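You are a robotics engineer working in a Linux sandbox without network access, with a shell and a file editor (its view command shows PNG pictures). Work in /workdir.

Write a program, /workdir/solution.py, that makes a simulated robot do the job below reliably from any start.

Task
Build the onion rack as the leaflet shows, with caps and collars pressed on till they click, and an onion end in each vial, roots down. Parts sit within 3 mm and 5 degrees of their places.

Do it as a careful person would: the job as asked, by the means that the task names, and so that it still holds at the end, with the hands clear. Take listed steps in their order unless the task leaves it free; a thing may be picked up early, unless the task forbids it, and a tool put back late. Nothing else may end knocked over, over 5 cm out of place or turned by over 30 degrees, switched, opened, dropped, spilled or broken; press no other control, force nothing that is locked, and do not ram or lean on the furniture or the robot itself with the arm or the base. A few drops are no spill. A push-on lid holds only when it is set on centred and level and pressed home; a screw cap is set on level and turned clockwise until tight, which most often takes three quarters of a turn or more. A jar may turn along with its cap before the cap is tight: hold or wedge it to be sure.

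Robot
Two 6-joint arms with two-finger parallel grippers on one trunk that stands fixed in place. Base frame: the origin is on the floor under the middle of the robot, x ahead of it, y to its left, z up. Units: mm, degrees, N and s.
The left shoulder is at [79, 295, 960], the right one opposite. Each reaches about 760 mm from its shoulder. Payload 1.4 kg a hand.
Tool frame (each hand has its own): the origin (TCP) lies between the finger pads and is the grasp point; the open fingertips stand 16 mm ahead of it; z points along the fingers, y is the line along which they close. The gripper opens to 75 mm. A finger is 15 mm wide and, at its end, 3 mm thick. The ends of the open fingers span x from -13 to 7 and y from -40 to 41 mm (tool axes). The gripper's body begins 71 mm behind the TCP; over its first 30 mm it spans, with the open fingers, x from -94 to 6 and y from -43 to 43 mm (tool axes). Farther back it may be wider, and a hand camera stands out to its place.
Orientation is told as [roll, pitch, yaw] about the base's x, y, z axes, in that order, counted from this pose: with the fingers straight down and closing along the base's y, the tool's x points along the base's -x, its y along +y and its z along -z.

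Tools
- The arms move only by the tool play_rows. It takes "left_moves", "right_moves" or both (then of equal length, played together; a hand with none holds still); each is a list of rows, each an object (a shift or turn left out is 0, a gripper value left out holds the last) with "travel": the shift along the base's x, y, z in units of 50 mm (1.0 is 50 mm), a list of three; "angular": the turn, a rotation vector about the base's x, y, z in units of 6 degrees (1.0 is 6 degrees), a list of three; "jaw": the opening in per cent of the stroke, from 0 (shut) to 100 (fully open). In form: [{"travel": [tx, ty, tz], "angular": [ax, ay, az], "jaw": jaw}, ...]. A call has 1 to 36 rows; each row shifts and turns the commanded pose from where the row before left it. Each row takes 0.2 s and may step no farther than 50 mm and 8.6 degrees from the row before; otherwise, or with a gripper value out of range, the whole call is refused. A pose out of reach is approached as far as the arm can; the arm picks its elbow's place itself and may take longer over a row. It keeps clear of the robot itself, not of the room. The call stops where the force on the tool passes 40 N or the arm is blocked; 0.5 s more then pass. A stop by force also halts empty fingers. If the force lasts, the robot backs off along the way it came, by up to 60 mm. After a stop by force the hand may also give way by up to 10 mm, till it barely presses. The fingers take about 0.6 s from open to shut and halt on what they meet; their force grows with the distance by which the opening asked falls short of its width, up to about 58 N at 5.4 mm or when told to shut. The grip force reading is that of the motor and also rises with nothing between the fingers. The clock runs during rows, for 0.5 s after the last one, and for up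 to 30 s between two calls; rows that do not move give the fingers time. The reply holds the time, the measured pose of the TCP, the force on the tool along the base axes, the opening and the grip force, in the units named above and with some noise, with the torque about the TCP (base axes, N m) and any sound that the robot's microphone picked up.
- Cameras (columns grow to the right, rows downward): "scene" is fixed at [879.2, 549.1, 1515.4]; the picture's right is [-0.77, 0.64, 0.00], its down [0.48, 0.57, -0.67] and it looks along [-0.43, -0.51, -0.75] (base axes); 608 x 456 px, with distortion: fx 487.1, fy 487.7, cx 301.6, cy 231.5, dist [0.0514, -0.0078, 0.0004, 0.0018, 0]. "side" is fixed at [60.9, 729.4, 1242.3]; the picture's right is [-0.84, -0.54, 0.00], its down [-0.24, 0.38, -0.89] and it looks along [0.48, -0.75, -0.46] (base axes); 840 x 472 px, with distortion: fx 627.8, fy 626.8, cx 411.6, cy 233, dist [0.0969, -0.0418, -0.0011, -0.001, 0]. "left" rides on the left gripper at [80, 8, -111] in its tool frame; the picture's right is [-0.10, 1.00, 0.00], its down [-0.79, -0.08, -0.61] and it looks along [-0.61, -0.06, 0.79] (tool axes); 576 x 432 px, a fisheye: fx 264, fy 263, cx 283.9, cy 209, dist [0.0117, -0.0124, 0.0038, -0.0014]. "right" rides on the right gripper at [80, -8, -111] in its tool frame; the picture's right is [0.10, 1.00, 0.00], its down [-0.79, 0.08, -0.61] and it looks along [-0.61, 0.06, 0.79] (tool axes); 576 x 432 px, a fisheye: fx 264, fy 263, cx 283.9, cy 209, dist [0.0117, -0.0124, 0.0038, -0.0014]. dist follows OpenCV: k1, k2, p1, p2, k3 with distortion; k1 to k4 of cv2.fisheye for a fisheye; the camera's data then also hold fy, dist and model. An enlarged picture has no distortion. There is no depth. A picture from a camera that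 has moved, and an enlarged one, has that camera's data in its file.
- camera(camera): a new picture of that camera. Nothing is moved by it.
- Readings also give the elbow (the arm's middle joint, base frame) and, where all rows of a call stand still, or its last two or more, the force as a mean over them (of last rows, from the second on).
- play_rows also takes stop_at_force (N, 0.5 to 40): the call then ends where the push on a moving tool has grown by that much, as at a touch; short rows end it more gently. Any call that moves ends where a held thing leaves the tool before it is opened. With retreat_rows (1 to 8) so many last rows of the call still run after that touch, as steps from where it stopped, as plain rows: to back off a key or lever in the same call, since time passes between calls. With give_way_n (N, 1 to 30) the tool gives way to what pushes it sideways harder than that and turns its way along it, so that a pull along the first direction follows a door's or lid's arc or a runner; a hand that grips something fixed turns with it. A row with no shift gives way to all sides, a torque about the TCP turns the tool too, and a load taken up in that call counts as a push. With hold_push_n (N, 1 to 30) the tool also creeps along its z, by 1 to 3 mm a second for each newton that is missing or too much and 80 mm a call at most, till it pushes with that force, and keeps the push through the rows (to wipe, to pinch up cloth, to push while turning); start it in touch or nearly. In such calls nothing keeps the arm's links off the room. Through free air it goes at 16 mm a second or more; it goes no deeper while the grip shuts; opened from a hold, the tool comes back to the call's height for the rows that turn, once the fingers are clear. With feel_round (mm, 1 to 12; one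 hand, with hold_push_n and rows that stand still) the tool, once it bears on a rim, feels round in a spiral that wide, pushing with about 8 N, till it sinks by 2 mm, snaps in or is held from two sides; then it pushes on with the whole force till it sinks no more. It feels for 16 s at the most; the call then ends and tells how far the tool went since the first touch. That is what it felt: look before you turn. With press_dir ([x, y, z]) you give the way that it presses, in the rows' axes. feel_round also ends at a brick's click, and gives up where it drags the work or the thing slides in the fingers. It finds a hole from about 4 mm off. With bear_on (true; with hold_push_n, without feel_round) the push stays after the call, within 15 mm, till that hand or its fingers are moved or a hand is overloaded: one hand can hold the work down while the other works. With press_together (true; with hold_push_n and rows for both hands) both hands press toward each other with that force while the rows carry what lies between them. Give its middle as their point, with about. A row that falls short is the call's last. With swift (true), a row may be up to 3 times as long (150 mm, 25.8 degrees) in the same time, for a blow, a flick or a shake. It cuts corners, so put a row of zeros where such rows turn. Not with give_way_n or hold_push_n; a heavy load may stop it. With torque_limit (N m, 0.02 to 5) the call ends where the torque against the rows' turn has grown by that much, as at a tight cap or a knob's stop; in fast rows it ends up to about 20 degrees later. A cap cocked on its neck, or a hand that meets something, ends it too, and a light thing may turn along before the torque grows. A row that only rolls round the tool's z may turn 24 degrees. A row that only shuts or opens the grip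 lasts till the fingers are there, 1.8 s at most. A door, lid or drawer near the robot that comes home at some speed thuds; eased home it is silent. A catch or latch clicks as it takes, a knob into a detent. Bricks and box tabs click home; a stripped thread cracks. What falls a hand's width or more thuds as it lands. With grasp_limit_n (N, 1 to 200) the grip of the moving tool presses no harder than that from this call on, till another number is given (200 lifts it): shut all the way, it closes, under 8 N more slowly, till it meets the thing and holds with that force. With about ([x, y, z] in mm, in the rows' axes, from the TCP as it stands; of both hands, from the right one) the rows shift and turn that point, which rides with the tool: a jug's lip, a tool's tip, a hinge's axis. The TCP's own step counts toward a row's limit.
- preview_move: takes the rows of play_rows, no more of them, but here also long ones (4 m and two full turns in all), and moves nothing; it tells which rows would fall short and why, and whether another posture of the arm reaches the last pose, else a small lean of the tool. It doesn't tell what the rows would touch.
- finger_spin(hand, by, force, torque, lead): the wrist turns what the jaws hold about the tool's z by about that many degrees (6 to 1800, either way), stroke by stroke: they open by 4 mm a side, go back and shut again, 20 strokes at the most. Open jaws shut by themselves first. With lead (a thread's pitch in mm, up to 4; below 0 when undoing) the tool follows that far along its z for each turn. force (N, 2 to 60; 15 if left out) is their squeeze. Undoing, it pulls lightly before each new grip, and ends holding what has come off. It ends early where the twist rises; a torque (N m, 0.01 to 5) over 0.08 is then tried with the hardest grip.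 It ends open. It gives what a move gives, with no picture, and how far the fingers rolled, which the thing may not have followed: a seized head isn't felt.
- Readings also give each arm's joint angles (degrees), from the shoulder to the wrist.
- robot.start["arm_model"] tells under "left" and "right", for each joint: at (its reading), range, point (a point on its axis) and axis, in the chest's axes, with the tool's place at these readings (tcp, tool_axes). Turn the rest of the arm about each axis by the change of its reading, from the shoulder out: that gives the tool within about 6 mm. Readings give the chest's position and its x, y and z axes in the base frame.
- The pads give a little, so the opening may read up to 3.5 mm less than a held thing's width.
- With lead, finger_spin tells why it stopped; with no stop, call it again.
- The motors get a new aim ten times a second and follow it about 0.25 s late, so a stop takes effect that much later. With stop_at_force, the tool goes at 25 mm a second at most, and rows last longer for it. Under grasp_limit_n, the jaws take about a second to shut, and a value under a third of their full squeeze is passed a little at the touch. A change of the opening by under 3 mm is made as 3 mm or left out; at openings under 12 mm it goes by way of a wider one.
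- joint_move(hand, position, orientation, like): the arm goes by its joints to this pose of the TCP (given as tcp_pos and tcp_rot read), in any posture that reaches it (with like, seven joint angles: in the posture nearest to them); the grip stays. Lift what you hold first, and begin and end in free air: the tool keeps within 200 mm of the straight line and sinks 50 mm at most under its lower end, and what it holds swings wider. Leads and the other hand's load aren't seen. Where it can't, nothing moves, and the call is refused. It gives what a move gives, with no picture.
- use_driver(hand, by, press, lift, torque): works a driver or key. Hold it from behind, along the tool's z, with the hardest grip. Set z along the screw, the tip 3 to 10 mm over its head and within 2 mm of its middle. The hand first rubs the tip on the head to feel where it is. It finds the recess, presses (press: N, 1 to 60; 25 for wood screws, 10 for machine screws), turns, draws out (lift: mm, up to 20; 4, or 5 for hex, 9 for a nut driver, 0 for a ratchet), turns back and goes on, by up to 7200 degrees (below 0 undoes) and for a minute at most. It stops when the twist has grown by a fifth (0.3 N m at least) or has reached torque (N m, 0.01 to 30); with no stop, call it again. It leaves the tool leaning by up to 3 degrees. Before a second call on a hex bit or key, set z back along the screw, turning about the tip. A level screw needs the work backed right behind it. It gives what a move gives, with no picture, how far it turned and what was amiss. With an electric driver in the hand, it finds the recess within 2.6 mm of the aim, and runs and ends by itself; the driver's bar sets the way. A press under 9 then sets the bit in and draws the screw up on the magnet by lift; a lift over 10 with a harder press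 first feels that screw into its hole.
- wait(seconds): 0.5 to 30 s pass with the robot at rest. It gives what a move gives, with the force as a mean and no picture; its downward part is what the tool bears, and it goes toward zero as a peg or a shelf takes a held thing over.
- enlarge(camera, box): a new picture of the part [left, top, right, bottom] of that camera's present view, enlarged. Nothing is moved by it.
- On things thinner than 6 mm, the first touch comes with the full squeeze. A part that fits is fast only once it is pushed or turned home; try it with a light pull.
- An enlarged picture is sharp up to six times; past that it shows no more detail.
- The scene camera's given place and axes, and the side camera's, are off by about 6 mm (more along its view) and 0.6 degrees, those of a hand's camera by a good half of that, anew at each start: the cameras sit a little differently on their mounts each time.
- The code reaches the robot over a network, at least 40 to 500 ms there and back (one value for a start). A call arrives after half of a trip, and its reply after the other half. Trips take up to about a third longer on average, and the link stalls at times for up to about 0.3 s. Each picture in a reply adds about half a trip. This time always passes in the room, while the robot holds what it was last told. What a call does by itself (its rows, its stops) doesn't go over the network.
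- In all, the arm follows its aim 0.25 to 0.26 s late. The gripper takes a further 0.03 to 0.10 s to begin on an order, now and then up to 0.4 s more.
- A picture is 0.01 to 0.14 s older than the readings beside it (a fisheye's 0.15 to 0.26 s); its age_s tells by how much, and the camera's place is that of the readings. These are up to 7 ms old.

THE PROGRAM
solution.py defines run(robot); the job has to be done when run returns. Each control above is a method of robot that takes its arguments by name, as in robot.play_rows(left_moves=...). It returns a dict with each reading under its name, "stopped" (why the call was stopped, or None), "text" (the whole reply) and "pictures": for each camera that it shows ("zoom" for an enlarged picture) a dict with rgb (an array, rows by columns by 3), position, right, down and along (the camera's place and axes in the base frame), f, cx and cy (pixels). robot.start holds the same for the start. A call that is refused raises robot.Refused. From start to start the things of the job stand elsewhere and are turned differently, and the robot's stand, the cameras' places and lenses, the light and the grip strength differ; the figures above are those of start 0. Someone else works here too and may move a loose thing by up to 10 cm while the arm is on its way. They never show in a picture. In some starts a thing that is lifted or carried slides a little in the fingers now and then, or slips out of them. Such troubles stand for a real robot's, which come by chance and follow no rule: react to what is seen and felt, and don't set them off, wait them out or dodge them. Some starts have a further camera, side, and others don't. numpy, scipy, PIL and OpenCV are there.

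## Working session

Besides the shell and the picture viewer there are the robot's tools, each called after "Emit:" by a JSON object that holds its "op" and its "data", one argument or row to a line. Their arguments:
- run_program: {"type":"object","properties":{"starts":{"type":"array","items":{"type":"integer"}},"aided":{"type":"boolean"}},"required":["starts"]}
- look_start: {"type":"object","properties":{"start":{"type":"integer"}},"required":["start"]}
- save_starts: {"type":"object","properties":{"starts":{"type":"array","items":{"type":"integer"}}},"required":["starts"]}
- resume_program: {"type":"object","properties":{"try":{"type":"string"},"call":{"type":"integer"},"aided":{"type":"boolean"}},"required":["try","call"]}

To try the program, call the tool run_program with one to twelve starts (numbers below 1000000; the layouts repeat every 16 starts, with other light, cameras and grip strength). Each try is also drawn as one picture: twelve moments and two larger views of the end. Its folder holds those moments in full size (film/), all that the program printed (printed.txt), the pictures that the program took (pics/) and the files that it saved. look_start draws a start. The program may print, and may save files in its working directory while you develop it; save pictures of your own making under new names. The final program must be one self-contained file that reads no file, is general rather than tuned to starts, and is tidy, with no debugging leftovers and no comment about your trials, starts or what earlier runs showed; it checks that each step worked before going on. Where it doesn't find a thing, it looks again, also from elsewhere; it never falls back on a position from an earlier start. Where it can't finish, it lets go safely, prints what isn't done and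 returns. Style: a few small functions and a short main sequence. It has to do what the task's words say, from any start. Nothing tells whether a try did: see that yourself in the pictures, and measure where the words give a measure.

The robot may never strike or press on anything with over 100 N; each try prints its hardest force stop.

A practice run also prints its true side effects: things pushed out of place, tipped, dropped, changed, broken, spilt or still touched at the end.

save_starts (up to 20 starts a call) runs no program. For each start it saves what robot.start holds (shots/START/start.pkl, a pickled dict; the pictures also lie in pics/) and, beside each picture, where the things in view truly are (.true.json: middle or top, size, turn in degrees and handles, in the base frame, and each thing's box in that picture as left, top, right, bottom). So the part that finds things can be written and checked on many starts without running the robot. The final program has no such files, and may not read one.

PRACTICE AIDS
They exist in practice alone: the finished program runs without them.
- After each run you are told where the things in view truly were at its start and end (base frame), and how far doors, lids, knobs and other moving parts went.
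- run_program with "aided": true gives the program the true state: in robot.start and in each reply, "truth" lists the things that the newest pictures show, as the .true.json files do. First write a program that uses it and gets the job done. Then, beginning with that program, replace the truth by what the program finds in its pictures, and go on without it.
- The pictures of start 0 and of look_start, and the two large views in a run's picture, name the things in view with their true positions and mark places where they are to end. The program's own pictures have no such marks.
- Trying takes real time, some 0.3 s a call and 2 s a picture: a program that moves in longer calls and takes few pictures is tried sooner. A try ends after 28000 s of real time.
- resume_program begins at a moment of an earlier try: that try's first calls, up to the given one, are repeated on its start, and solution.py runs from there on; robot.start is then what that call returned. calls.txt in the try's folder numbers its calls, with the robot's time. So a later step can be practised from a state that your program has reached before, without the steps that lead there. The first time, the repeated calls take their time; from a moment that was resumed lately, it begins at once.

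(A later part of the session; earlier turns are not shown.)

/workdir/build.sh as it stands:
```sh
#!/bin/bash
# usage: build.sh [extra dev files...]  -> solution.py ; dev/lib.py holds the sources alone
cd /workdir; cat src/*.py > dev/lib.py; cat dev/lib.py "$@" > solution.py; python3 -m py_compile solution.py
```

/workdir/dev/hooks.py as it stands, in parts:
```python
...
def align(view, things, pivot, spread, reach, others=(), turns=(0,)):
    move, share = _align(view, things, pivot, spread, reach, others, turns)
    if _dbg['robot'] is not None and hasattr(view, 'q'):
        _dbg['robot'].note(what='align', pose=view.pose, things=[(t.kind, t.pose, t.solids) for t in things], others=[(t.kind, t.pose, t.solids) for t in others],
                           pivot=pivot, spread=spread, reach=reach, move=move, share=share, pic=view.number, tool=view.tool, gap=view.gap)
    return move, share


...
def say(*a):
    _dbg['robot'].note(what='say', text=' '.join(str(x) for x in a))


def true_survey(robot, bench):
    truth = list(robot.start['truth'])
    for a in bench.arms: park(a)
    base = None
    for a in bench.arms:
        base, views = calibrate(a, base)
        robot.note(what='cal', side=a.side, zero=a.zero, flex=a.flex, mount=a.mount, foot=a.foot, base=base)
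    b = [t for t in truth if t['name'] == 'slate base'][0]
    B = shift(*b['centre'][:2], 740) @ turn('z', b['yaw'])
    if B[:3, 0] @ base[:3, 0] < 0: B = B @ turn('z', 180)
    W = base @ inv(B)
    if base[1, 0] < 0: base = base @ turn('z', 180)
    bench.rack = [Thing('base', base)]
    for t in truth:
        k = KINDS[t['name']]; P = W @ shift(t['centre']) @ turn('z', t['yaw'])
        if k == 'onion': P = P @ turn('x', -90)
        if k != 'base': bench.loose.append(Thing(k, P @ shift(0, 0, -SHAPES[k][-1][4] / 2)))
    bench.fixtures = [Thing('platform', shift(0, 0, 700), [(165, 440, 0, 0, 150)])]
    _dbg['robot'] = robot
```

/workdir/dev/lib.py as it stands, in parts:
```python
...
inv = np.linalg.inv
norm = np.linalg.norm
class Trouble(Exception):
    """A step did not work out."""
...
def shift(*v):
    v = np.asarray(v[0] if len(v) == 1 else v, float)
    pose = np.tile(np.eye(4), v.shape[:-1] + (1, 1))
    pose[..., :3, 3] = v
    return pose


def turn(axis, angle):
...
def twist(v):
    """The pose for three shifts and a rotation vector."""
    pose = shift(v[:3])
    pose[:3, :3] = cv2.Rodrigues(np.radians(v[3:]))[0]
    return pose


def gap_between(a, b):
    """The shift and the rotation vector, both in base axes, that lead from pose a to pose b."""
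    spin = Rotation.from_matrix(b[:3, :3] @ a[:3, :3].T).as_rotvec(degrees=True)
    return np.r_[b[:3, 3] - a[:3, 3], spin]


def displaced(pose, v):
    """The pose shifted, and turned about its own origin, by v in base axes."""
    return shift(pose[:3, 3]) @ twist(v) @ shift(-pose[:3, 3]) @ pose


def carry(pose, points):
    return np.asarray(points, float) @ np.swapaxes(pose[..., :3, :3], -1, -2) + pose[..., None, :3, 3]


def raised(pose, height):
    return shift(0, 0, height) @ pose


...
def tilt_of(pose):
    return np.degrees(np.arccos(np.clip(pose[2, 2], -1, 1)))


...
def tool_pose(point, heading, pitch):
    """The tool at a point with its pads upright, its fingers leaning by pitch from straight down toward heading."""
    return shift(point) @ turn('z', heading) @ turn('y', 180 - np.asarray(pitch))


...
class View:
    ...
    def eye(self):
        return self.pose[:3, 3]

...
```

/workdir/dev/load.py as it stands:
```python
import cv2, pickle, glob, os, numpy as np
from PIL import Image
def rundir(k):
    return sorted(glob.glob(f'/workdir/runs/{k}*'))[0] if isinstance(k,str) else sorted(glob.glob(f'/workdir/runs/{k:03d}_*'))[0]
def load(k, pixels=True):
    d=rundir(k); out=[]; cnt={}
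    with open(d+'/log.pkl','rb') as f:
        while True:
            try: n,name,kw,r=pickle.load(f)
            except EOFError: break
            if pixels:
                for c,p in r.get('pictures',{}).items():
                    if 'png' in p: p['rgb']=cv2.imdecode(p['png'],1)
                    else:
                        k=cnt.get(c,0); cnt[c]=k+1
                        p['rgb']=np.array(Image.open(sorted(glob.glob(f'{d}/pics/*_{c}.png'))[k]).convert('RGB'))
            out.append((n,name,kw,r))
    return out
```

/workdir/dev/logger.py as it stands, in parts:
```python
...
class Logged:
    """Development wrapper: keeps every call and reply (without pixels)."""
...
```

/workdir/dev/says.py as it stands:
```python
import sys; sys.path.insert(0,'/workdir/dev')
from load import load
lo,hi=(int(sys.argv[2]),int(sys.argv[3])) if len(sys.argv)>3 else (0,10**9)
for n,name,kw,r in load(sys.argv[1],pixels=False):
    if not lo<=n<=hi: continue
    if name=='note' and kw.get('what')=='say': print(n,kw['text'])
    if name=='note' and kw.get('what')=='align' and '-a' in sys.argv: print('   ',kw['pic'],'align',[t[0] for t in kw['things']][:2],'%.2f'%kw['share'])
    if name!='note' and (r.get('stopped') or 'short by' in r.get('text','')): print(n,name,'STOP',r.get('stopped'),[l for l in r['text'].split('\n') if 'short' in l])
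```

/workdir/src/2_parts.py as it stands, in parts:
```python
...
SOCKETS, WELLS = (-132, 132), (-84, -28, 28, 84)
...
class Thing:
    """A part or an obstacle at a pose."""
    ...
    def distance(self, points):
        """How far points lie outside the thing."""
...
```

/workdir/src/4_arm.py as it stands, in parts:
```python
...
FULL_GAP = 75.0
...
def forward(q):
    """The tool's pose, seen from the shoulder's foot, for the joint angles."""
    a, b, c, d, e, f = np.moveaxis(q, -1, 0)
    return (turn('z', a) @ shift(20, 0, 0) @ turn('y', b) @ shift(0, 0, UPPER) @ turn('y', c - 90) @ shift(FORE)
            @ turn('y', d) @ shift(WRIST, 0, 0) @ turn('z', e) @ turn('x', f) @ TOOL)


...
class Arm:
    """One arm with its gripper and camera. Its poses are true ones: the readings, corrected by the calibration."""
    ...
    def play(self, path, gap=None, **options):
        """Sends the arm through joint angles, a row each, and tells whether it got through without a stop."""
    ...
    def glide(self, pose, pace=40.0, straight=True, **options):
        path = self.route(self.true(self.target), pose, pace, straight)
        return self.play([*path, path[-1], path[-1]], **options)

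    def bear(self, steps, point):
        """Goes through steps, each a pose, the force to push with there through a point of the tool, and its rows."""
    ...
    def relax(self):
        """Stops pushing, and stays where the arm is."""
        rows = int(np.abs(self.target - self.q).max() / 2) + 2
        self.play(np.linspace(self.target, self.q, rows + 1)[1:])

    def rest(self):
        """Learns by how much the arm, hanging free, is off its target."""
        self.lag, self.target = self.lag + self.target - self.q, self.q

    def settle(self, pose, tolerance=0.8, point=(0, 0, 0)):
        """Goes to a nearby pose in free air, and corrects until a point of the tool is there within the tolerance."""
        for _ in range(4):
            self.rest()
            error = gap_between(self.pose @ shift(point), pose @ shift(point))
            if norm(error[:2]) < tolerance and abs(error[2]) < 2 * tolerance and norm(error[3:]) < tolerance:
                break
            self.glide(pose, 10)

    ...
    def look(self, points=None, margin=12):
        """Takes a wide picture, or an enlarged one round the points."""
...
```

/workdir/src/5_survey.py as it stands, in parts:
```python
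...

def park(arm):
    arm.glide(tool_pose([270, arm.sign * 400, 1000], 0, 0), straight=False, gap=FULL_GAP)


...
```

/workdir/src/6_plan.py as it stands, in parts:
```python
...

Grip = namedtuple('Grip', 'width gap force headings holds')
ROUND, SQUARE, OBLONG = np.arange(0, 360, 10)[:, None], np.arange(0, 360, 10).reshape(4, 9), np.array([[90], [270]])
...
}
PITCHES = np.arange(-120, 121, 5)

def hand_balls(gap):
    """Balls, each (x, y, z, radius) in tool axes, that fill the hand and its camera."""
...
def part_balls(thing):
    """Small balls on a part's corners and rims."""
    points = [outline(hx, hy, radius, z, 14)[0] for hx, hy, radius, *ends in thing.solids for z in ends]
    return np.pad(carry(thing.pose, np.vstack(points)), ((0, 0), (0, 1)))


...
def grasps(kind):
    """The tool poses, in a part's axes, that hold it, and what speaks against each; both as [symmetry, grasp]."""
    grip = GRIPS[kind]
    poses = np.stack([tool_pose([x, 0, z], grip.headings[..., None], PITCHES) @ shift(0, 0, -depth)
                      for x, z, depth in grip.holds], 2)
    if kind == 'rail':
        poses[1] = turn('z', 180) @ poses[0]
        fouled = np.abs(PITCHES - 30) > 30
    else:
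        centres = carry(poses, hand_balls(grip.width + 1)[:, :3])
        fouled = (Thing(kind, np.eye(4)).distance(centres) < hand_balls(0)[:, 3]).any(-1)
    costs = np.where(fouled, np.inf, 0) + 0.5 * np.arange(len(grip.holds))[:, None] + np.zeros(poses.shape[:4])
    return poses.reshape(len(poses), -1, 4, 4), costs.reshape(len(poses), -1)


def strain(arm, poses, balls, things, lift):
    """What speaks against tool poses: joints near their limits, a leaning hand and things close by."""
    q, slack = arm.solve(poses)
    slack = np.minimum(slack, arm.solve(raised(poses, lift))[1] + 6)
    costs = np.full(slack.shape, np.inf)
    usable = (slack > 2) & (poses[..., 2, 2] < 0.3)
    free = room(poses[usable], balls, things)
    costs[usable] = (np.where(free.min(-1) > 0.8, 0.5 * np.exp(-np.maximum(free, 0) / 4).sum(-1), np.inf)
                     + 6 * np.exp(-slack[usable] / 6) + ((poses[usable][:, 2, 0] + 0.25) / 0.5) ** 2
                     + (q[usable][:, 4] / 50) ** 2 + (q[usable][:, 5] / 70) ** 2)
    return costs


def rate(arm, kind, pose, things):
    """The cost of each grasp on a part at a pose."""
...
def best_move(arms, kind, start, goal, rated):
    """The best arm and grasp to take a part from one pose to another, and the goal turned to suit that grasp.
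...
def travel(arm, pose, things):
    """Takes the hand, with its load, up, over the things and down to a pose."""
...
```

View /workdir/runs/012_start17/film.png

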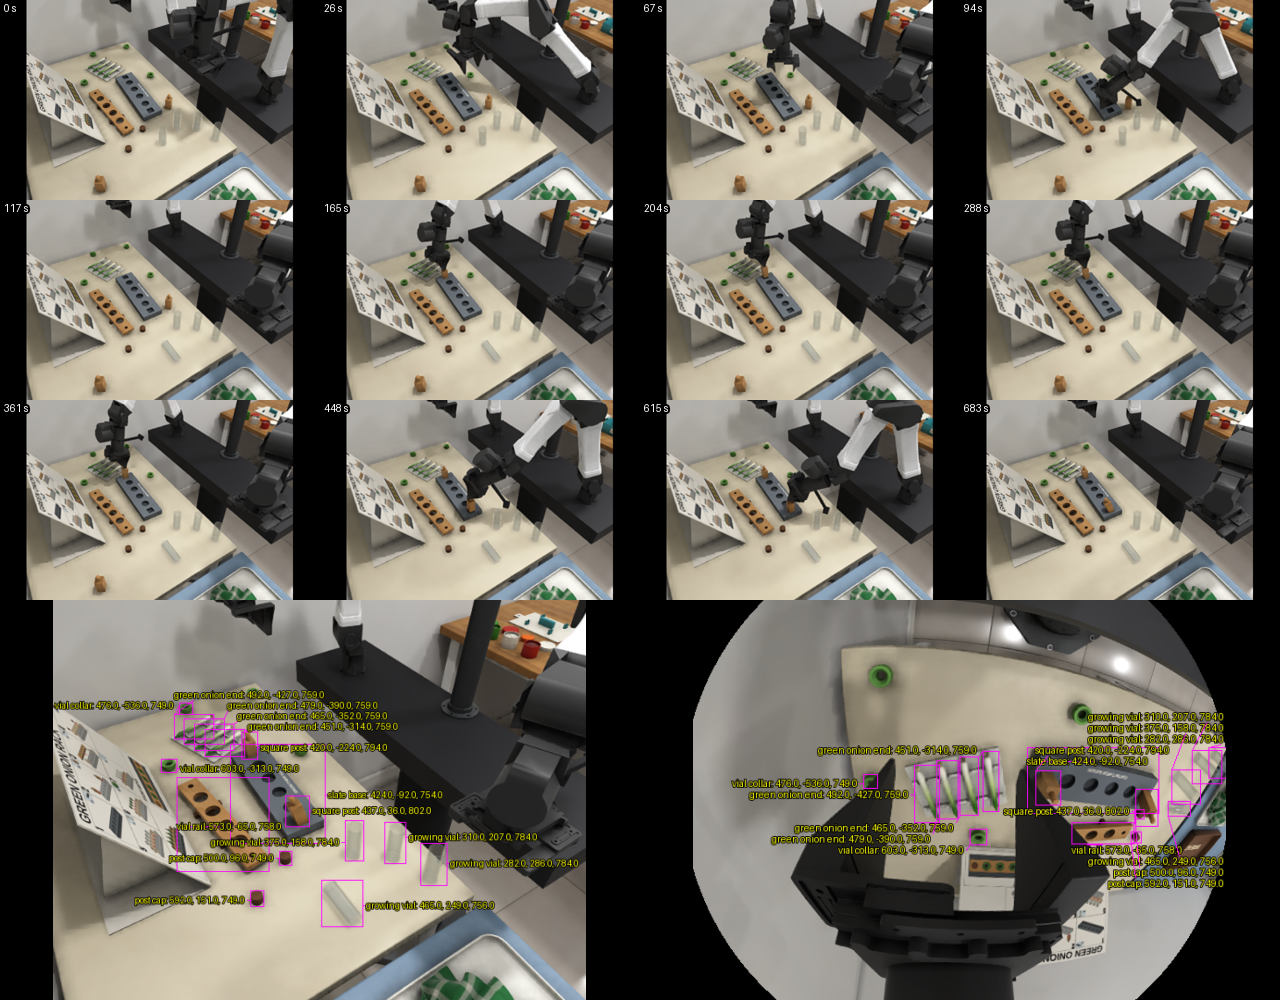

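```bash
cd /workdir
python3 - <<'EOF'
p='src/6_plan.py'; s=open(p).read()
a=s.index("Grip = namedtuple"); b=s.index("PITCHES =")
s=s[:a]+'''Grip = namedtuple('Grip', 'gap force headings holds')
ROUND, SQUARE, OBLONG = np.arange(0, 360, 10)[:, None], np.arange(0, 360, 10).reshape(4, 9), np.array([[90], [270]])
# Headings in one column are alike by the part's symmetry. A hold is x and z in the part, z in the tool, the part's
# width there and what speaks against it.
GRIPS = {
    'post': Grip(42, 60, SQUARE, [(0, 49, 7, 26, 0), (0, 71, 8, 12, 2)]),
    'rail': Grip(50, 60, OBLONG, [(0, 12, 8, 28, 0), (-56, 12, 8, 28, 1), (56, 12, 8, 28, 1)]),
    'cap': Grip(40, 60, ROUND, [(0, 13, 8, 24, 0), (0, 14, 12, 24, 0.5)]),
    'vial': Grip(46, 30, ROUND, [(0, 84, 8, 32, 0), (0, 70, 8, 32, 0.5)]),
    'collar': Grip(48, 60, ROUND, [(0, 15.5, 8, 34, 0)]),
    'onion': Grip(28, 4, ROUND, [(0, 105, 13, 12, 0), (0, 75, 13, 12, 1)]),
}
'''+s[b:]
a=s.index("    grip = GRIPS[kind]\n    poses = np.stack"); b=s.index("def strain")
s=s[:a]+'''    grip, poses, costs = GRIPS[kind], [], []
    for x, z, depth, width, cost in grip.holds:
        poses.append(tool_pose([x, 0, z], grip.headings[..., None], PITCHES) @ shift(0, 0, -depth))
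        balls = hand_balls(width + 0.5)
        fouled = (Thing(kind, np.eye(4)).distance(carry(poses[-1], balls[:, :3])) < balls[:, 3]).any(-1)
        if kind == 'rail':
            poses[-1][1] = turn('z', 180) @ poses[-1][0]
            fouled[:] = np.abs(PITCHES - 30) > 30
        costs.append(np.where(fouled, np.inf, cost))
    count = len(grip.headings)
    return np.stack(poses, 2).reshape(count, -1, 4, 4), np.stack(costs, 2).reshape(count, -1)


'''+s[b:]
open(p,'w').write(s)

p='src/5_survey.py'; s=open(p).read()
s=s.replace('''def park(arm):
    arm.glide(tool_pose([270, arm.sign * 400, 1000], 0, 0), straight=False, gap=FULL_GAP)
''','''def park(arm, things=()):
    pose = tool_pose([270, arm.sign * 380, 1000], 0, 0)
    if norm(gap_between(arm.pose, pose)) > 30:
        travel(arm, pose, things)
''')
open(p,'w').write(s)

p='src/4_arm.py'; s=open(p).read()
s=s.replace("for _ in range(4):\n            self.rest()","for _ in range(3):\n            self.rest()")
open(p,'w').write(s)
EOF
cat > src/7_job.py <<'EOF'


# ---------------------------------------------------------------- handling parts

# For each kind in the leaflet's order: its places along the base, its foot's height there, and how far it sinks
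# from its first touch.
Seat = namedtuple('Seat', 'places height depth')
SEATS = {
    'post': Seat(SOCKETS, 14, 14),
    'rail': Seat((0,), 72, 22),
    'cap': Seat(SOCKETS, 84, 10),
    'vial': Seat(WELLS, 14, 70),
    'collar': Seat(WELLS, 95, 7),
    'onion': Seat(WELLS, 17, 97),
}


class Bench:
    """The arms, and what is known of the rack so far, the loose parts and the fixtures round them."""

    def __init__(self, robot):
        self.arms = [Arm(robot, side) for side in ('left', 'right')]
        self.rack, self.loose, self.fixtures = [], [], []

    def things(self, *but):
        return [thing for thing in self.rack + self.loose + self.fixtures if thing not in but]

    def place(self, goal):
        """Where a pose that is given in the base's axes lies."""
        return self.rack[0].pose @ goal


def corners(thing):
    return part_balls(thing)[:, :3]


def held(arm):
    """The part in the hand, where it is now."""
    return Thing(arm.load.kind, arm.pose @ arm.load.pose)


def look_round(arm, things):
    return arm.look(None if things[0].kind == 'rail' else np.vstack([corners(thing) for thing in things]))


def refit(view, things, others, pivot, spread, reach, turns=(0,), least=0.5):
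    """Corrects the poses of things, as one body, from a picture, and tells whether they were seen."""
    move, share = align(view, things, pivot, spread, reach, others, turns)
    if share > least:
        for thing in things:
            thing.pose = move @ thing.pose
    return share > least


def pick(bench, arm, part, grasp):
    """Lines the hand up over a loose part, grips it and lifts it."""
    grip = GRIPS[part.kind]
    for other in bench.arms:
        if other is not arm:
            park(other, bench.things())
    yaw = 0.01 if grip.headings is ROUND and tilt_of(part.pose) < 45 else 4
    arm.jaw = 100 * grip.gap / FULL_GAP
    travel(arm, raised(part.pose @ grasp, 45), bench.things())
    for height, reach in (20, 12), (0, 3):
        if not refit(look_round(arm, [part]), [part], bench.things(part), shift(part.middle),
                     [6, 6, 2, 0.3, 0.3, yaw], reach, least=0.3):
            raise Trouble(f'a {part.kind} is not where it was seen')
        arm.glide(raised(part.pose @ grasp, height), 10)
        arm.settle(raised(part.pose @ grasp, height), 3 if height else 1.2, (0, 0, 8))
    arm.load = Thing(part.kind, inv(arm.pose) @ part.pose)
    arm.play([arm.target] * 6, gap=0, grasp_limit_n=grip.force)
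    bench.loose.remove(part)
    arm.glide(raised(arm.pose, 30), 10)
    arm.rest()


def look_at_load(arm, view, others=()):
    """Corrects the load's pose in the hand from a picture. It turns most easily about the line of the grip."""
    tool = view.pose @ inv(arm.mount)
    part = Thing(arm.load.kind, tool @ arm.load.pose)
    pivot = tool @ shift(0, 0, 8) @ turn('x', 90)
    turns = (0,) if part.height < 30 else (-8, -4, 0, 4, 8)
    seen = refit(view, [part], others, pivot, [2, 2, 1.5, 1.5, 1.5, 3], 5, turns, least=0.3)
    arm.load.pose = inv(tool) @ part.pose
    return seen


def sight(bench, arm, goal, reach):
    """Corrects what is known of the load and of the rack from one picture of both."""
    rim = raised(bench.place(goal), SEATS[arm.load.kind].depth)
    view = look_round(arm, [held(arm), Thing('mouth', rim, [(28, 28, 0, -10, 0)])])
    if not look_at_load(arm, view, bench.rack):
        raise Trouble(f'the {arm.load.kind} is not in the hand as it was gripped')
    if not refit(view, bench.rack, [held(arm)], shift(rim[:3, 3]), [3, 3, 2, 0.3, 0.3, 0.5], reach):
        raise Trouble('the rack is not where it was seen')


def tool_for(arm, goal, height=0, aside=(0, 0, 0), spin=(0, 0, 0)):
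    """The tool's pose that has the load's foot at a height over its goal, moved aside and turned about that foot."""
    return displaced(raised(goal, height), np.r_[aside, spin]) @ inv(arm.load.pose)


def height_over(arm, goal):
    return held(arm).pose[2, 3] - goal[2, 3]


def hook_in(arm, goal, depth, attempt):
    """Dips the foot's leading edge into its hole, draws it against the wall and stands the part up."""
    way = (arm.foot - goal)[:3, 3] * [1, 1, 0]
    if arm.load.kind == 'post':
        diagonals = [goal[:3, :3] @ [a, b, 0] for a in (-1, 1) for b in (-1, 1)]
        way = sorted(diagonals, key=lambda diagonal: -diagonal @ way)[attempt % 3 // 2]
    way = way / norm(way)
    lean, foot = 6 * np.cross(Z, way), arm.load.pose[:3, 3]
    start = tool_for(arm, goal, depth + 6, -3.5 * way, lean)
    arm.glide(start, 10)
    arm.settle(start, 1.2, foot)
    arm.bear([(tool_for(arm, goal, depth, -3.5 * way, lean), -2.5 * Z, 4),
              (tool_for(arm, goal, depth - 1, spin=lean), 2 * way - 2.5 * Z, 5),
              (tool_for(arm, goal, depth - 3), 1.5 * way - 2.5 * Z, 5),
              (tool_for(arm, goal, depth - 12), -2 * Z, 4)], foot)


def drop_on(arm, goal, depth, attempt):
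    """Lowers the load straight onto its chamfered seat."""
    aside = (attempt > 1) * 1.5 * turn('z', 135 * attempt)[:3, 0]
    foot = arm.load.pose[:3, 3]
    arm.glide(tool_for(arm, goal, depth + 4, aside), 6)
    arm.settle(tool_for(arm, goal, depth + 4, aside), 0.8, foot)
    arm.bear([(tool_for(arm, goal, depth - 2, aside), 0 * Z, 3), (tool_for(arm, goal, max(0, depth - 10), aside), -2 * Z, 4)], foot)


def sink(arm, goal, depth):
    """Lowers a part that has entered its hole, and rocks it about the hole's mouth if it catches."""
    foot = arm.load.pose[:3, 3]
    for rock in 0, 2, 3.5:
        steps, height = [], height_over(arm, goal)
        if rock:
            mouth = shift(goal[:3, 3] + (depth - 6) * Z)
            for angle in np.arange(20) * 40:
                cone = twist(np.r_[0, 0, 0, min(1, angle / 360) * rock * turn('z', angle)[:3, 0]])
                steps.append((mouth @ cone @ inv(mouth) @ tool_for(arm, goal, height - 3), -2.5 * Z, 1))
        elif height > 25:
            steps.append((tool_for(arm, goal, 14), 0 * Z, 10))
        arm.bear(steps + [(tool_for(arm, goal, 2), -2 * Z, 5)], foot)
        if height_over(arm, goal) < 4.5:
            return True
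    return False


def press(arm, goal):
    """Presses the load home, harder and harder until it clicks."""
    foot, pose, clicked = arm.load.pose[:3, 3], arm.pose, False
    for force in 10, 18, 26, 32:
        done = arm.bear([(pose, -force * Z, 4), (pose, -force * Z, 2)], foot)
        clicked = 'click' in arm.reply['text']
        if clicked or not done:
            break
    arm.bear([(pose, -2 * Z, 5)], foot)
    return clicked


def release(arm):
    arm.relax()
    arm.play([arm.target] * 2, gap=GRIPS[arm.load.kind].gap)
    arm.load = None
    arm.glide(raised(arm.pose, 35), 10)
    arm.rest()


def insert(bench, arm, goal):
    """Sets the load into its place on the rack and lets go of it."""
    kind = arm.load.kind
    depth = SEATS[kind].depth
    travel(arm, tool_for(arm, bench.place(goal), depth + 18), bench.things())
    for attempt in range(6):
        sight(bench, arm, goal, 6)
        place = bench.place(goal)
        (hook_in if kind in ('post', 'vial') else drop_on)(arm, place, depth, attempt)
        if height_over(arm, place) < depth - 4 and (press(arm, place) if kind in ('cap', 'collar') else sink(arm, place, depth)):
            release(arm)
            bench.rack.append(Thing(kind, place))
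            return
        arm.relax()
        arm.glide(raised(arm.pose, depth + 12 - height_over(arm, place)), 8)
        arm.rest()
    raise Trouble(f'a {kind} does not go into its place')
EOF
cat >> dev/hooks.py <<'EOF'


def _traced(name):
    f = globals()[name]
    def g(arm, goal, *a):
        r = f(arm, goal, *a); say(' ', name, a, '->', r, gap_between(goal, held(arm).pose), 'F', arm.reply[arm.side + '_ft_force'], 'gap', arm.gap)
        return r
    globals()[name] = g


for _n in ('hook_in', 'drop_on', 'sink', 'press'):
    _traced(_n)
_lal = look_at_load
def look_at_load(arm, view, others=()):
    before = arm.load.pose; r = _lal(arm, view, others); say('  load', r, gap_between(before, arm.load.pose)); return r
EOF
cat > dev/exp9.py <<'EOF'


def run(robot):
    robot=Logged(robot); bench=Bench(robot); true_survey(robot,bench)
    for kind,seat in SEATS.items():
        if kind=='onion': break
        for x in seat.places:
            G=bench.place(shift(x,0,seat.height)); opts=[]
            for part in [t for t in bench.loose if t.kind==kind]:
                oth=bench.things(part); opts.append((best_move(bench.arms,kind,part.pose,G,lambda a,P:rate(a,kind,P,oth)),part))
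            if not opts: continue
            m,part=min(opts,key=lambda o:o[0].cost); a=m.arm
            say(kind,x,a.side,'cost %.1f pitch %.0f'%(m.cost,180-tilt_of(m.goal@m.grasp)),m.grasp[:3,3])
            if not np.isfinite(m.cost): continue
            try:
                pick(bench,a,part,m.grasp); say('  gap',a.gap,'load',gap_between(inv(m.grasp),a.load.pose))
                insert(bench,a,inv(bench.rack[0].pose)@m.goal)
                look_round(a,bench.rack[-1:])
            except Trouble as e:
                say('TROUBLE',e); print(e); a.look()
                if a.load or kind in('post','rail'): return
    for a in bench.arms: park(a,bench.things())
EOF
sed -i 's/^    for a in bench.arms: park(a)$/    for a in bench.arms: park(a)/' dev/hooks.py
./build.sh dev/logger.py dev/hooks.py dev/exp9.py; cd dev; python3 t_plan.py | cut -c1-330
```

```text
0 |post r0.0(27/15>4/15) l1.6(-88/9>4/9) |rail X[0,0,1,1] |cap X[0,0,1,1] l1.7(15/15>-25/15) |vial r1.1(47/20>34/20) l1.7(-14/34>-35/34) l1.3(-2/25>-35/25) l1.0(6/20>-35/20) |collar r1.2(14/15>25/15) r1.4(36/20>34/20) |onion X[0,1,1,1] X[0,1,1,1] r8.9(23/0>-5/90) r5.6(23/5>4/95) 1.5s
1 |post r0.1(41/15>-2/15) l3.8(-31/54>-2/54) |rail r0.7(6/25>-2/25) |cap r2.7(22/29>7/29) l1.9(-2/20>-32/20) |vial r1.2(54/25>28/25) l1.1(-17/25>-52/25) r1.1(68/25>37/25) l2.1(-1/5>-62/5) |collar r1.2(-27/15>17/15) r1.3(-3/20>28/20) |onion r7.6(20/-9>-32/80) r6.7(20/-9>-21/80) r5.6(20/-5>-12/85) r4.6(20/-5>-2/85) 1.4s
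2 |post r0.9(74/29>-5/29) l1.7(-25/29>-5/29) |rail r0.5(-6/20>-5/20) |cap r3.1(12/34>4/35) l2.8(-26/34>-35/35) |vial r0.9(51/15>25/15) l1.9(-22/34>-55/35) l1.3(-4/29>-45/29) l1.2(-6/20>-45/20) |collar r1.7(-15/5>15/5) r1.6(24/9>25/9) |onion X[0,1,1,1] X[0,1,1,1] r12.4(14/0>-35/90) r9.5(14/0>-24/90) 1.5s
3 |post r0.4(-10/15>-2/15) l1.1(8/29>-2/29) |rail r0.9(3/29>-2/29) |cap r2.7(46/34>7/34) l3.5(-14/45>-32/45) |vial r0.9(46/15>28/15) r1.8(45/34>18/34) r1.2(59/25>28/25) l1.8(-2/20>-42/20) |collar r1.2(-33/15>7/15) r1.2(-11/15>28/15) |onion X[0,1,1,1] X[0,1,1,1] X[0,1,1,1] X[0,1,1,1] 1.6s
4 |post l5.7(-88/50>-88/50) l0.7(-47/9>1/9) |rail r0.2(10/15>1/15) |cap r3.0(17/29>11/29) l1.6(-16/15>-38/15) |vial r1.6(36/29>22/29) r1.2(59/25>32/25) l1.0(-19/20>-48/20) r1.6(67/29>41/29) |collar r2.1(-7/0>11/0) l2.0(-67/34>-48/34) |onion X[0,1,1,1] X[0,1,1,1] r8.0(7/-4>-17/85) r6.0(7/-4>-7/85) 1.6s
5 |post r0.2(22/15>-6/15) l0.8(-58/25>-6/25) |rail r4.4(3/45>-6/45) |cap r4.2(33/50>14/50) l2.1(-3/25>-26/25) |vial l2.7(8/45>-46/45) l2.3(0/40>-36/40) l1.7(-6/34>-36/35) l1.6(5/29>-46/29) |collar r1.7(-22/29>23/29) r1.5(2/25>33/25) |onion X[0,1,1,1] X[0,1,1,1] X[0,1,1,1] X[0,1,1,1] 1.2s
6 |post r0.1(58/15>6/15) l0.5(-44/15>6/15) |rail r0.7(-6/25>6/25) |cap l3.0(-13/40>-53/40) l1.7(-10/15>-33/15) |vial r0.9(65/15>37/15) r1.4(62/29>37/29) r2.1(68/40>37/40) l0.9(2/15>-43/15) |collar r1.5(-14/15>27/15) l1.4(-56/25>-43/25) |onion r7.8(5/0>77/90) r6.7(5/0>-23/90) r5.8(6/0>-12/90) r4.9(6/0>-3/90) 1.5s
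7 |post l1.1(-46/25>-10/25) l0.6(62/9>-10/9) |rail r1.9(6/34>-10/34) |cap l2.0(-8/25>-50/25) l3.1(0/40>-20/40) |vial l1.4(-13/29>-50/29) l1.1(-9/15>-50/15) l0.9(-4/15>-40/15) l1.0(17/15>-40/15) |collar r1.2(-17/15>29/15) r1.4(8/15>39/15) |onion X[0,1,1,1] X[0,1,1,1] r10.1(0/0>0/90) r8.3(0/0>10/90) 1.6s
8 |post r0.3(77/15>0/15) l0.2(-14/15>0/15) |rail r1.0(-1/29>0/29) |cap l5.1(-50/50>-49/50) l1.7(-10/15>-29/15) |vial r1.0(59/20>31/20) l1.8(-12/34>-39/34) l1.2(-3/25>-39/25) l1.5(-4/20>-39/20) |collar r1.4(4/20>21/20) r1.8(3/25>31/25) |onion X[0,1,1,1] X[0,1,1,1] X[0,1,1,1] X[0,1,1,1] 1.5s
9 |post l8.0(-5/65>-69/65) l0.3(-36/15>0/15) |rail l1.2(3/25>0/25) |cap l2.0(-8/25>-49/25) l2.0(-2/25>-18/25) |vial r1.8(63/34>40/34) l0.9(0/15>-49/15) l0.9(6/15>-39/15) l1.4(18/5>-49/5) |collar r1.2(-12/15>31/15) r1.4(79/15>40/15) |onion r6.4(18/-5>81/85) r5.4(18/-5>-9/85) r4.5(18/-5>10/85) r3.7(18/-5>31/85) 1.7s
10 |post r0.2(53/20>6/20) l0.7(-26/15>6/15) |rail r0.6(2/20>6/20) |cap r5.7(52/20>6/20) l1.7(-7/20>-33/20) |vial r1.0(55/15>37/15) l1.4(-22/29>-43/29) l0.9(-3/20>-43/20) l1.5(-2/9>-43/9) |collar r1.6(-20/5>16/5) r1.3(54/15>27/15) |onion r6.0(6/-5>66/85) r5.6(6/-5>-23/85) r5.0(7/-5>-12/85) r4.4(7/-5>6/85) 1.4s
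11 |post r0.7(16/29>17/29) l1.5(-33/25>17/25) |rail r1.9(0/34>17/34) |cap l3.4(-60/15>-42/15) l1.9(0/20>-22/20) |vial l0.8(-7/15>-41/15) l0.8(-3/15>-42/15) l1.1(5/9>-42/9) l0.9(5/15>-32/15) |collar r1.2(-23/15>38/15) r1.6(5/9>48/9) |onion r5.0(-9/-5>77/85) r4.5(-10/-5>7/85) r3.9(-10/-5>27/85) r3.5(-10/-5>48/85) 1.6s
12 |post r0.2(16/15>1/15) l0.4(-7/15>1/15) |rail r1.0(3/29>1/29) |cap l4.2(-41/50>-48/50) l2.1(7/15>-28/15) |vial l2.1(-17/40>-48/40) r1.4(53/29>32/29) l2.2(-42/25>-38/25) l1.0(2/20>-38/20) |collar r1.7(-5/29>22/29) r1.2(42/15>32/15) |onion r4.9(21/-5>51/85) r4.2(21/-5>1/85) r3.6(21/-5>22/85) r3.4(21/-5>32/85) 1.2s
13 |post l6.8(5/50>-62/50) l1.5(-29/34>-12/34) |rail r2.7(0/45>-12/45) |cap l4.2(-17/50>-52/50) l2.8(-31/29>-32/29) |vial r1.8(40/34>27/34) l2.1(-13/40>-42/40) l1.6(-5/29>-42/29) l1.7(3/25>-42/25) |collar r1.2(-24/15>18/15) r1.5(2/20>27/20) |onion X[0,1,1,1] X[0,1,1,1] X[0,1,1,1] X[0,1,1,1] 1.5s
14 |post r0.3(80/15>4/15) l0.4(-2/15>4/15) |rail r1.3(1/34>4/34) |cap X[1,0,1,1] l2.2(-17/29>-35/29) |vial r2.0(42/34>25/35) r0.9(55/15>25/15) l1.1(-12/20>-45/20) l1.0(0/15>-45/15) |collar r1.3(-32/9>14/9) r1.5(9/9>35/9) |onion r5.8(-34/-5>64/85) r5.5(-33/-5>-25/85) r5.2(-33/-5>-4/85) r4.7(-34/-5>4/85) 1.5s
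15 |post r0.1(55/15>-13/15) l0.4(-14/25>-13/25) |rail r1.5(-2/29>-13/29) |cap r3.7(22/34>7/34) l2.4(-25/29>-32/29) |vial r1.9(49/34>26/34) r1.4(55/29>27/29) l1.1(-9/25>-53/25) l1.3(-7/20>-53/20) |collar r1.2(-35/15>17/15) r1.3(-8/9>26/9) |onion X[0,1,1,1] X[0,1,1,1] r12.0(11/0>-22/90) r8.3(11/0>-13/90) 1.6s
```

Emit:
{"op": "run_program", "data": {
  "starts": [22,17,19,24],
  "aided": true
}}

```text
start 22: the program ran to its end; ended at 214 s after 114 calls; force stops 0; side effects: on cap1 is still touched; picture: runs/013_start22/film.png
truly, at the start (base frame, mm): slate base middle [451.0, -42.0, 754.0], turned -83.0 degrees; square post middle [529.0, 159.0, 780.0], turned 46.0 degrees; square post middle [345.0, 71.0, 780.0], turned -121.0 degrees; vial rail middle [577.0, -88.0, 758.0], turned -96.0 degrees; growing vial middle [278.0, 288.0, 784.0], turned -142.0 degrees; green onion end middle [497.0, -314.0, 759.0], turned -84.0 degrees; growing vial middle [325.0, 212.0, 784.0], turned -78.0 degrees; green onion end middle [502.0, -354.0, 759.0], turned -84.0 degrees; growing vial middle [456.0, 304.0, 784.0], turned -88.0 degrees; green onion end middle [506.0, -394.0, 759.0], turned -84.0 degrees; growing vial middle [303.0, 133.0, 784.0], turned -45.0 degrees; green onion end middle [511.0, -433.0, 759.0], turned -84.0 degrees; post cap middle [453.0, 228.0, 749.0], turned -61.0 degrees; post cap middle [544.0, 226.0, 749.0], turned -143.0 degrees; vial collar middle [402.0, -246.0, 749.0], turned 5.0 degrees; vial collar middle [348.0, -58.0, 749.0], turned 44.0 degrees
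truly, at the end (base frame, mm): slate base middle [451.0, -42.0, 754.0], turned -83.0 degrees; square post middle [434.0, 89.0, 794.0], turned 97.0 degrees; square post middle [468.0, -173.0, 794.0], turned -173.0 degrees; vial rail middle [451.0, -43.0, 818.0], turned -83.0 degrees; growing vial middle [278.0, 288.0, 784.0], turned -142.0 degrees; green onion end middle [497.0, -314.0, 759.0], turned -84.0 degrees; growing vial middle [325.0, 212.0, 784.0], turned -78.0 degrees; green onion end middle [502.0, -354.0, 759.0], turned -84.0 degrees; growing vial middle [456.0, 304.0, 784.0], turned -88.0 degrees; green onion end middle [506.0, -394.0, 759.0], turned -84.0 degrees; growing vial middle [303.0, 133.0, 784.0], turned -45.0 degrees; green onion end middle [511.0, -433.0, 759.0], turned -84.0 degrees; post cap middle [453.0, 228.0, 749.0], turned -61.0 degrees; post cap middle [468.0, -172.0, 872.0], turned 168.0 degrees; vial collar middle [402.0, -246.0, 749.0], turned 5.0 degrees; vial collar middle [348.0, -58.0, 749.0], turned 44.0 degrees
the rack is not where it was seen

start 17: the program ran to its end; ended at 202 s after 92 calls; force stops 0; side effects: none; picture: runs/013_start17/film.png
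truly, at the start (base frame, mm): slate base middle [424.0, -92.0, 754.0], turned -92.0 degrees; square post middle [339.0, 47.0, 780.0], turned 41.0 degrees; square post middle [731.0, 237.0, 780.0], turned -31.0 degrees; vial rail middle [573.0, -65.0, 758.0], turned -83.0 degrees; growing vial middle [282.0, 286.0, 784.0], turned 29.0 degrees; green onion end middle [451.0, -314.0, 759.0], turned -70.0 degrees; growing vial middle [375.0, 159.0, 784.0], turned -76.0 degrees; green onion end middle [465.0, -352.0, 759.0], turned -70.0 degrees; growing vial middle [310.0, 207.0, 784.0], turned -111.0 degrees; green onion end middle [479.0, -390.0, 759.0], turned -70.0 degrees; growing vial middle [465.0, 192.0, 784.0], turned -117.0 degrees; green onion end middle [492.0, -427.0, 759.0], turned -70.0 degrees; post cap middle [500.0, 96.0, 749.0], turned 82.0 degrees; post cap middle [592.0, 151.0, 749.0], turned -53.0 degrees; vial collar middle [476.0, -536.0, 749.0], turned 23.0 degrees; vial collar middle [603.0, -313.0, 749.0], turned -73.0 degrees
truly, at the end (base frame, mm): slate base middle [424.0, -92.0, 754.0], turned -92.0 degrees; square post middle [419.0, -224.0, 794.0], turned -2.0 degrees; square post middle [429.0, 39.0, 794.0], turned -1.0 degrees; vial rail middle [600.0, -67.0, 758.0], turned -92.0 degrees; growing vial middle [282.0, 286.0, 784.0], turned 29.0 degrees; green onion end middle [451.0, -314.0, 759.0], turned -70.0 degrees; growing vial middle [375.0, 159.0, 784.0], turned -76.0 degrees; green onion end middle [465.0, -352.0, 759.0], turned -70.0 degrees; growing vial middle [310.0, 207.0, 784.0], turned -111.0 degrees; green onion end middle [479.0, -390.0, 759.0], turned -70.0 degrees; growing vial middle [465.0, 192.0, 784.0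], turned -117.0 degrees; green onion end middle [492.0, -427.0, 759.0], turned -70.0 degrees; post cap middle [500.0, 96.0, 749.0], turned 82.0 degrees; post cap middle [592.0, 151.0, 749.0], turned -53.0 degrees; vial collar middle [476.0, -536.0, 749.0], turned 23.0 degrees; vial collar middle [603.0, -313.0, 749.0], turned -73.0 degrees
the rail is not in the hand as it was gripped

start 19: the program ran to its end; ended at 254 s after 146 calls; force stops 0; side effects: on cap0 is still touched; picture: runs/013_start19/film.png
truly, at the start (base frame, mm): slate base middle [483.0, -128.0, 754.0], turned -92.0 degrees; square post middle [401.0, -80.0, 780.0], turned 170.0 degrees; square post middle [651.0, 217.0, 780.0], turned 99.0 degrees; vial rail middle [611.0, -86.0, 758.0], turned 94.0 degrees; growing vial middle [351.0, 276.0, 784.0], turned -133.0 degrees; green onion end middle [588.0, -384.0, 759.0], turned -92.0 degrees; growing vial middle [355.0, 55.0, 784.0], turned -64.0 degrees; green onion end middle [587.0, -424.0, 759.0], turned -92.0 degrees; growing vial middle [390.0, 163.0, 784.0], turned 159.0 degrees; green onion end middle [586.0, -464.0, 759.0], turned -92.0 degrees; growing vial middle [452.0, 159.0, 784.0], turned 176.0 degrees; green onion end middle [585.0, -504.0, 759.0], turned -92.0 degrees; post cap middle [523.0, 117.0, 749.0], turned 87.0 degrees; post cap middle [707.0, 155.0, 749.0], turned 95.0 degrees; vial collar middle [473.0, -534.0, 749.0], turned -103.0 degrees; vial collar middle [461.0, -407.0, 749.0], turned -41.0 degrees
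truly, at the end (base frame, mm): slate base middle [483.0, -128.0, 754.0], turned -92.0 degrees; square post middle [473.0, -261.0, 810.0], turned 178.0 degrees; square post middle [486.0, 4.0, 794.0], turned 88.0 degrees; vial rail middle [479.0, -129.0, 831.0], turned 87.0 degrees; growing vial middle [351.0, 276.0, 784.0], turned -133.0 degrees; green onion end middle [588.0, -384.0, 759.0], turned -92.0 degrees; growing vial middle [355.0, 55.0, 784.0], turned -64.0 degrees; green onion end middle [587.0, -424.0, 759.0], turned -92.0 degrees; growing vial middle [390.0, 163.0, 784.0], turned 159.0 degrees; green onion end middle [586.0, -464.0, 759.0], turned -92.0 degrees; growing vial middle [452.0, 159.0, 784.0], turned 176.0 degrees; green onion end middle [585.0, -504.0, 759.0], turned -92.0 degrees; post cap middle [474.0, -261.0, 849.0], turned 48.0 degrees; post cap middle [707.0, 155.0, 749.0], turned 95.0 degrees; vial collar middle [473.0, -534.0, 749.0], turned -103.0 degrees; vial collar middle [461.0, -407.0, 749.0], turned -41.0 degrees
the rack is not where it was seen

start 24: the program ran to its end; ended at 171 s after 84 calls; force stops 0; side effects: on post1 is still touched; picture: runs/013_start24/film.png
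truly, at the start (base frame, mm): slate base middle [515.0, -61.0, 754.0], turned -89.0 degrees; square post middle [428.0, 24.0, 780.0], turned -13.0 degrees; square post middle [401.0, 107.0, 780.0], turned -15.0 degrees; vial rail middle [617.0, -98.0, 758.0], turned -91.0 degrees; growing vial middle [351.0, 302.0, 784.0], turned 76.0 degrees; green onion end middle [580.0, -302.0, 759.0], turned -90.0 degrees; growing vial middle [339.0, 146.0, 784.0], turned -111.0 degrees; green onion end middle [581.0, -342.0, 759.0], turned -90.0 degrees; growing vial middle [555.0, 261.0, 784.0], turned 97.0 degrees; green onion end middle [581.0, -382.0, 759.0], turned -90.0 degrees; growing vial middle [438.0, 207.0, 784.0], turned 148.0 degrees; green onion end middle [582.0, -422.0, 759.0], turned -90.0 degrees; post cap middle [531.0, 169.0, 749.0], turned -61.0 degrees; post cap middle [592.0, 107.0, 749.0], turned 100.0 degrees; vial collar middle [428.0, -108.0, 749.0], turned 73.0 degrees; vial collar middle [423.0, -204.0, 749.0], turned 104.0 degrees
truly, at the end (base frame, mm): slate base middle [515.0, -61.0, 754.0], turned -89.0 degrees; square post middle [428.0, 24.0, 780.0], turned -13.0 degrees; square post middle [509.0, -188.0, 817.0], turned -88.0 degrees; vial rail middle [617.0, -98.0, 758.0], turned -91.0 degrees; growing vial middle [351.0, 302.0, 784.0], turned 76.0 degrees; green onion end middle [580.0, -302.0, 759.0], turned -90.0 degrees; growing vial middle [339.0, 146.0, 784.0], turned -111.0 degrees; green onion end middle [581.0, -342.0, 759.0], turned -90.0 degrees; growing vial middle [555.0, 261.0, 784.0], turned 97.0 degrees; green onion end middle [581.0, -382.0, 759.0], turned -90.0 degrees; growing vial middle [438.0, 207.0, 784.0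], turned 148.0 degrees; green onion end middle [582.0, -422.0, 759.0], turned -90.0 degrees; post cap middle [531.0, 169.0, 749.0], turned -61.0 degrees; post cap middle [592.0, 107.0, 749.0], turned 100.0 degrees; vial collar middle [428.0, -108.0, 749.0], turned 73.0 degrees; vial collar middle [423.0, -204.0, 749.0], turned 104.0 degrees
a post does not go into its place
```

```bash
cd /workdir/dev; for s in 22 17 19 24; do echo "== $s"; python3 says.py 013_start$s | cut -c1-150 | head -70; done
```

```text
== 22
42 post -132 right cost 0.1 pitch 15 [ 1.8 -0.  55.8]
49   gap 25.1 load [ 0.8 -0.6  0.1  0.1 -0.   0.1]
51   load True [-2.9  0.5  0.3  0.5 -0.5  0. ]
54   hook_in (14, 0) -> None [-0.1  1.8 -0.1  0.7 -0.  -0.2] F [-0.8, -1.7, 1.7] gap 25.1
55   sink (14,) -> True [-0.1  1.8 -0.1  0.7 -0.  -0.2] F [0.0, -1.2, 2.4] gap 25.1
59 post 132 left cost 0.5 pitch 15 [ 0.   1.8 55.8]
67   gap 25.1 load [ 1.2  0.6  0.9  0.   0.  -0.2]
69   load True [-0.9 -0.9 -2.3  0.2 -1.2  0.1]
73   hook_in (14, 0) -> None [-2.   0.   2.6 -0.2  0.  -0.1] F [0.7, -0.6, 3.6] gap 25.1
74   sink (14,) -> True [-2.   0.   2.6 -0.2  0.  -0.1] F [0.5, 0.0, 3.1] gap 25.1
78 rail 0 right cost 0.7 pitch 25 [-0.  -3.4 19.3]
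86   gap 24.8 load [-0.5 -0.6  0.  -0.   0.1  0.1]
88   load True [-1.9  0.2  0.4 -0.2 -0.2 -0.3]
93   drop_on (22, 0) -> None [ 2.5  2.2 20.1  0.3 -0.1 -0. ] F [2.2, 1.5, 6.8] gap 24.7
96   load True [-0.1  0.2  0.2  0.1 -0.2  0.1]
98   drop_on (22, 1) -> None [-3.5 -2.1  9.4 -0.4  0.8  0.2] F [-1.3, 0.0, 0.7] gap 24.7
99   sink (22,) -> True [-3.  -1.8  0.7 -0.5  1.   0.2] F [0.4, 0.6, 2.9] gap 24.7
103 cap -132 left cost 3.1 pitch 40 [ 5.9 -5.  23.2]
111   gap 22.6 load [-1.1 -0.1 -1.2 -0.   0.1  0.2]
113   load True [-0.6 -0.3  0.1 -0.5  0.5  0.4]
113 TROUBLE the rack is not where it was seen
== 17
42 post -132 right cost 0.1 pitch 15 [-1.8  0.  55.8]
49   gap 25.0 load [ 1.  -0.5 -0.5 -0.2  0.3 -0.1]
51   load True [-0.1  0.5 -0.6  0.4  0.1 -0.4]
53   hook_in (14, 0) -> None [-0.2  1.   1.1  0.7 -0.   0.1] F [0.4, -0.7, 2.2] gap 25.0
54   sink (14,) -> True [-0.3  1.   1.1  0.7 -0.   0.1] F [-0.3, -0.9, 1.2] gap 25.0
58 post 132 left cost 3.8 pitch 55 [-5.7  0.  53. ]
69   gap 25.0 load [ 1.2 -1.1  0.1  0.3  0.3  0. ]
71   load True [1.3 0.2 0.7 0.9 1.5 0.6]
73   hook_in (14, 0) -> None [-0.7 -2.   0.1 -0.4  0.1 -0.4] F [-1.0, 2.4, 3.0] gap 25.0
74   sink (14,) -> True [-0.7 -2.1  0.1 -0.4  0.1 -0.4] F [-3.0, 2.4, 5.0] gap 25.0
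78 rail 0 right cost 0.6 pitch 20 [-0.  -2.7 19.5]
89 play_rows STOP stopped in row 8 (right hand): the held thing left the tool; the commanded pose is now the measured one []
89   gap 0.0 load [-0.   0.8  0.8 -0.   0.1 -0. ]
91   load False [-0. -0. -0.  0.  0. -0.]
91 TROUBLE the rail is not in the hand as it was gripped
== 19
46 post -132 right cost 0.4 pitch 15 [ 1.8 -0.  55.8]
56   gap 25.1 load [-0.9  1.3 -0.5 -0.2 -0.2 -0. ]
58   load True [-0.7 -1.1 -0.5  0.1 -0.4 -0.1]
63   hook_in (14, 0) -> None [-0.5  1.1  1.6  0.3  0.2 -0.1] F [-1.8, -0.6, 1.4] gap 25.1
64   sink (14,) -> True [-0.5  1.1  1.6  0.3  0.2 -0.1] F [-1.2, -0.7, 2.2] gap 25.1
68 post 132 left cost 1.3 pitch 35 [ 0.   4.  54.7]
76   gap 25.1 load [-0.3  0.2  0.1  0.  -0.1  0. ]
78   load True [-3.3  1.1 -1.4  0.4 -0.4 -0.1]
83   hook_in (14, 0) -> None [-2.5  0.1 13.6 -0.2 -0.1 -0.1] F [-3.8, 4.3, 7.4] gap 25.0
86   load True [ 0.   0.1  0.  -0.1  0.2  0. ]
88   hook_in (14, 1) -> None [-3.3  1.2 12.9  0.   0.2 -0.4] F [-2.0, 1.3, 7.7] gap 25.0
91   load True [ 0.  -0.2 -0.   0.3  0.1  0.1]
94   hook_in (14, 2) -> None [ 0.9  1.8 -0.7  0.5 -0.1  0. ] F [-0.2, -2.0, 2.5] gap 25.0
95   sink (14,) -> True [ 0.9  1.8 -0.7  0.5 -0.1  0. ] F [-0.1, -1.2, 2.3] gap 25.0
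99 rail 0 right cost 0.9 pitch 31 [ 0.   4.  18.9]
108   gap 25.8 load [-0.5  0.5 -1.2 -0.2  0.  -0. ]
110   load True [-1.8 -0.8  0.8  0.3 -0.9 -0.1]
115   drop_on (22, 0) -> None [-5.7 -2.   5.8 -0.6  1.5  0.2] F [-2.6, 0.1, 1.2] gap 25.8
116   sink (22,) -> True [-1.8 -0.2 -0.4 -0.2  0.7  0.2] F [-0.1, -1.1, 1.8] gap 25.8
120 cap -132 right cost 2.8 pitch 35 [-5.3  4.4 23.8]
130   gap 22.6 load [-3.7 -0.4 -0.1  0.1 -0.6  0. ]
132   load True [-1.2  0.9 -0.8 -0.3 -1.3  0.1]
137   drop_on (10, 0) -> None [ 0.7 -0.8 -0.2  0.  -0.2 -0.4] F [1.3, 0.6, 3.3] gap 22.6
142   press () -> False [ 1.2 -0.3 -1.   0.2 -0.3 -0.5] F [1.2, 0.8, -1.4] gap 22.6
145   load True [ 0.2  0.  -0.4  0.4 -0.5 -0.2]
145 TROUBLE the rack is not where it was seen
== 24
42 post -132 right cost 0.3 pitch 20 [-0.  -2.4 55.6]
49   gap 25.2 load [ 1.4 -0.8  1.   0.2  0.2  0.4]
51   load True [-1.5  0.8  1.9  0.2  0.3 -0.6]
54   hook_in (14, 0) -> None [-6.1 -3.1 12.8 -0.1  0.7 -0.4] F [-4.2, -2.4, 8.1] gap 25.2
57   load True [ 0.2 -0.1 -0.3  0.1  0.4 -0. ]
60   hook_in (14, 1) -> None [-7.8 -4.8 11.6 -0.5  1.5 -0.4] F [-1.7, -1.6, 7.8] gap 24.9
63   load True [-0.   0.1  0.1 -0.2  0.1 -0.3]
65   hook_in (14, 2) -> None [-6.9  4.6 11.6 -0.1  0.7  0.9] F [-0.8, 0.6, 8.5] gap 24.9
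68   load True [ 0.1  0.  -0.3  0.1 -0.3  0.4]
70   hook_in (14, 3) -> None [-7.3 -4.6 12.1 -0.2  1.  -0.6] F [-2.0, -0.9, 8.7] gap 24.9
73   load True [-0.1 -0.1  0.1  0.1 -0.   0. ]
75   hook_in (14, 4) -> None [-6.  -4.  11.7 -0.2  0.9 -0.2] F [-3.0, -0.8, 7.9] gap 24.9
78   load True [ 0.  -0.1 -0.1  0.1  0.1  0.3]
81   hook_in (14, 5) -> None [-4.7  3.8 12.2  0.1  0.3  0.7] F [-1.7, 0.7, 7.9] gap 24.9
83 TROUBLE a post does not go into its place
```

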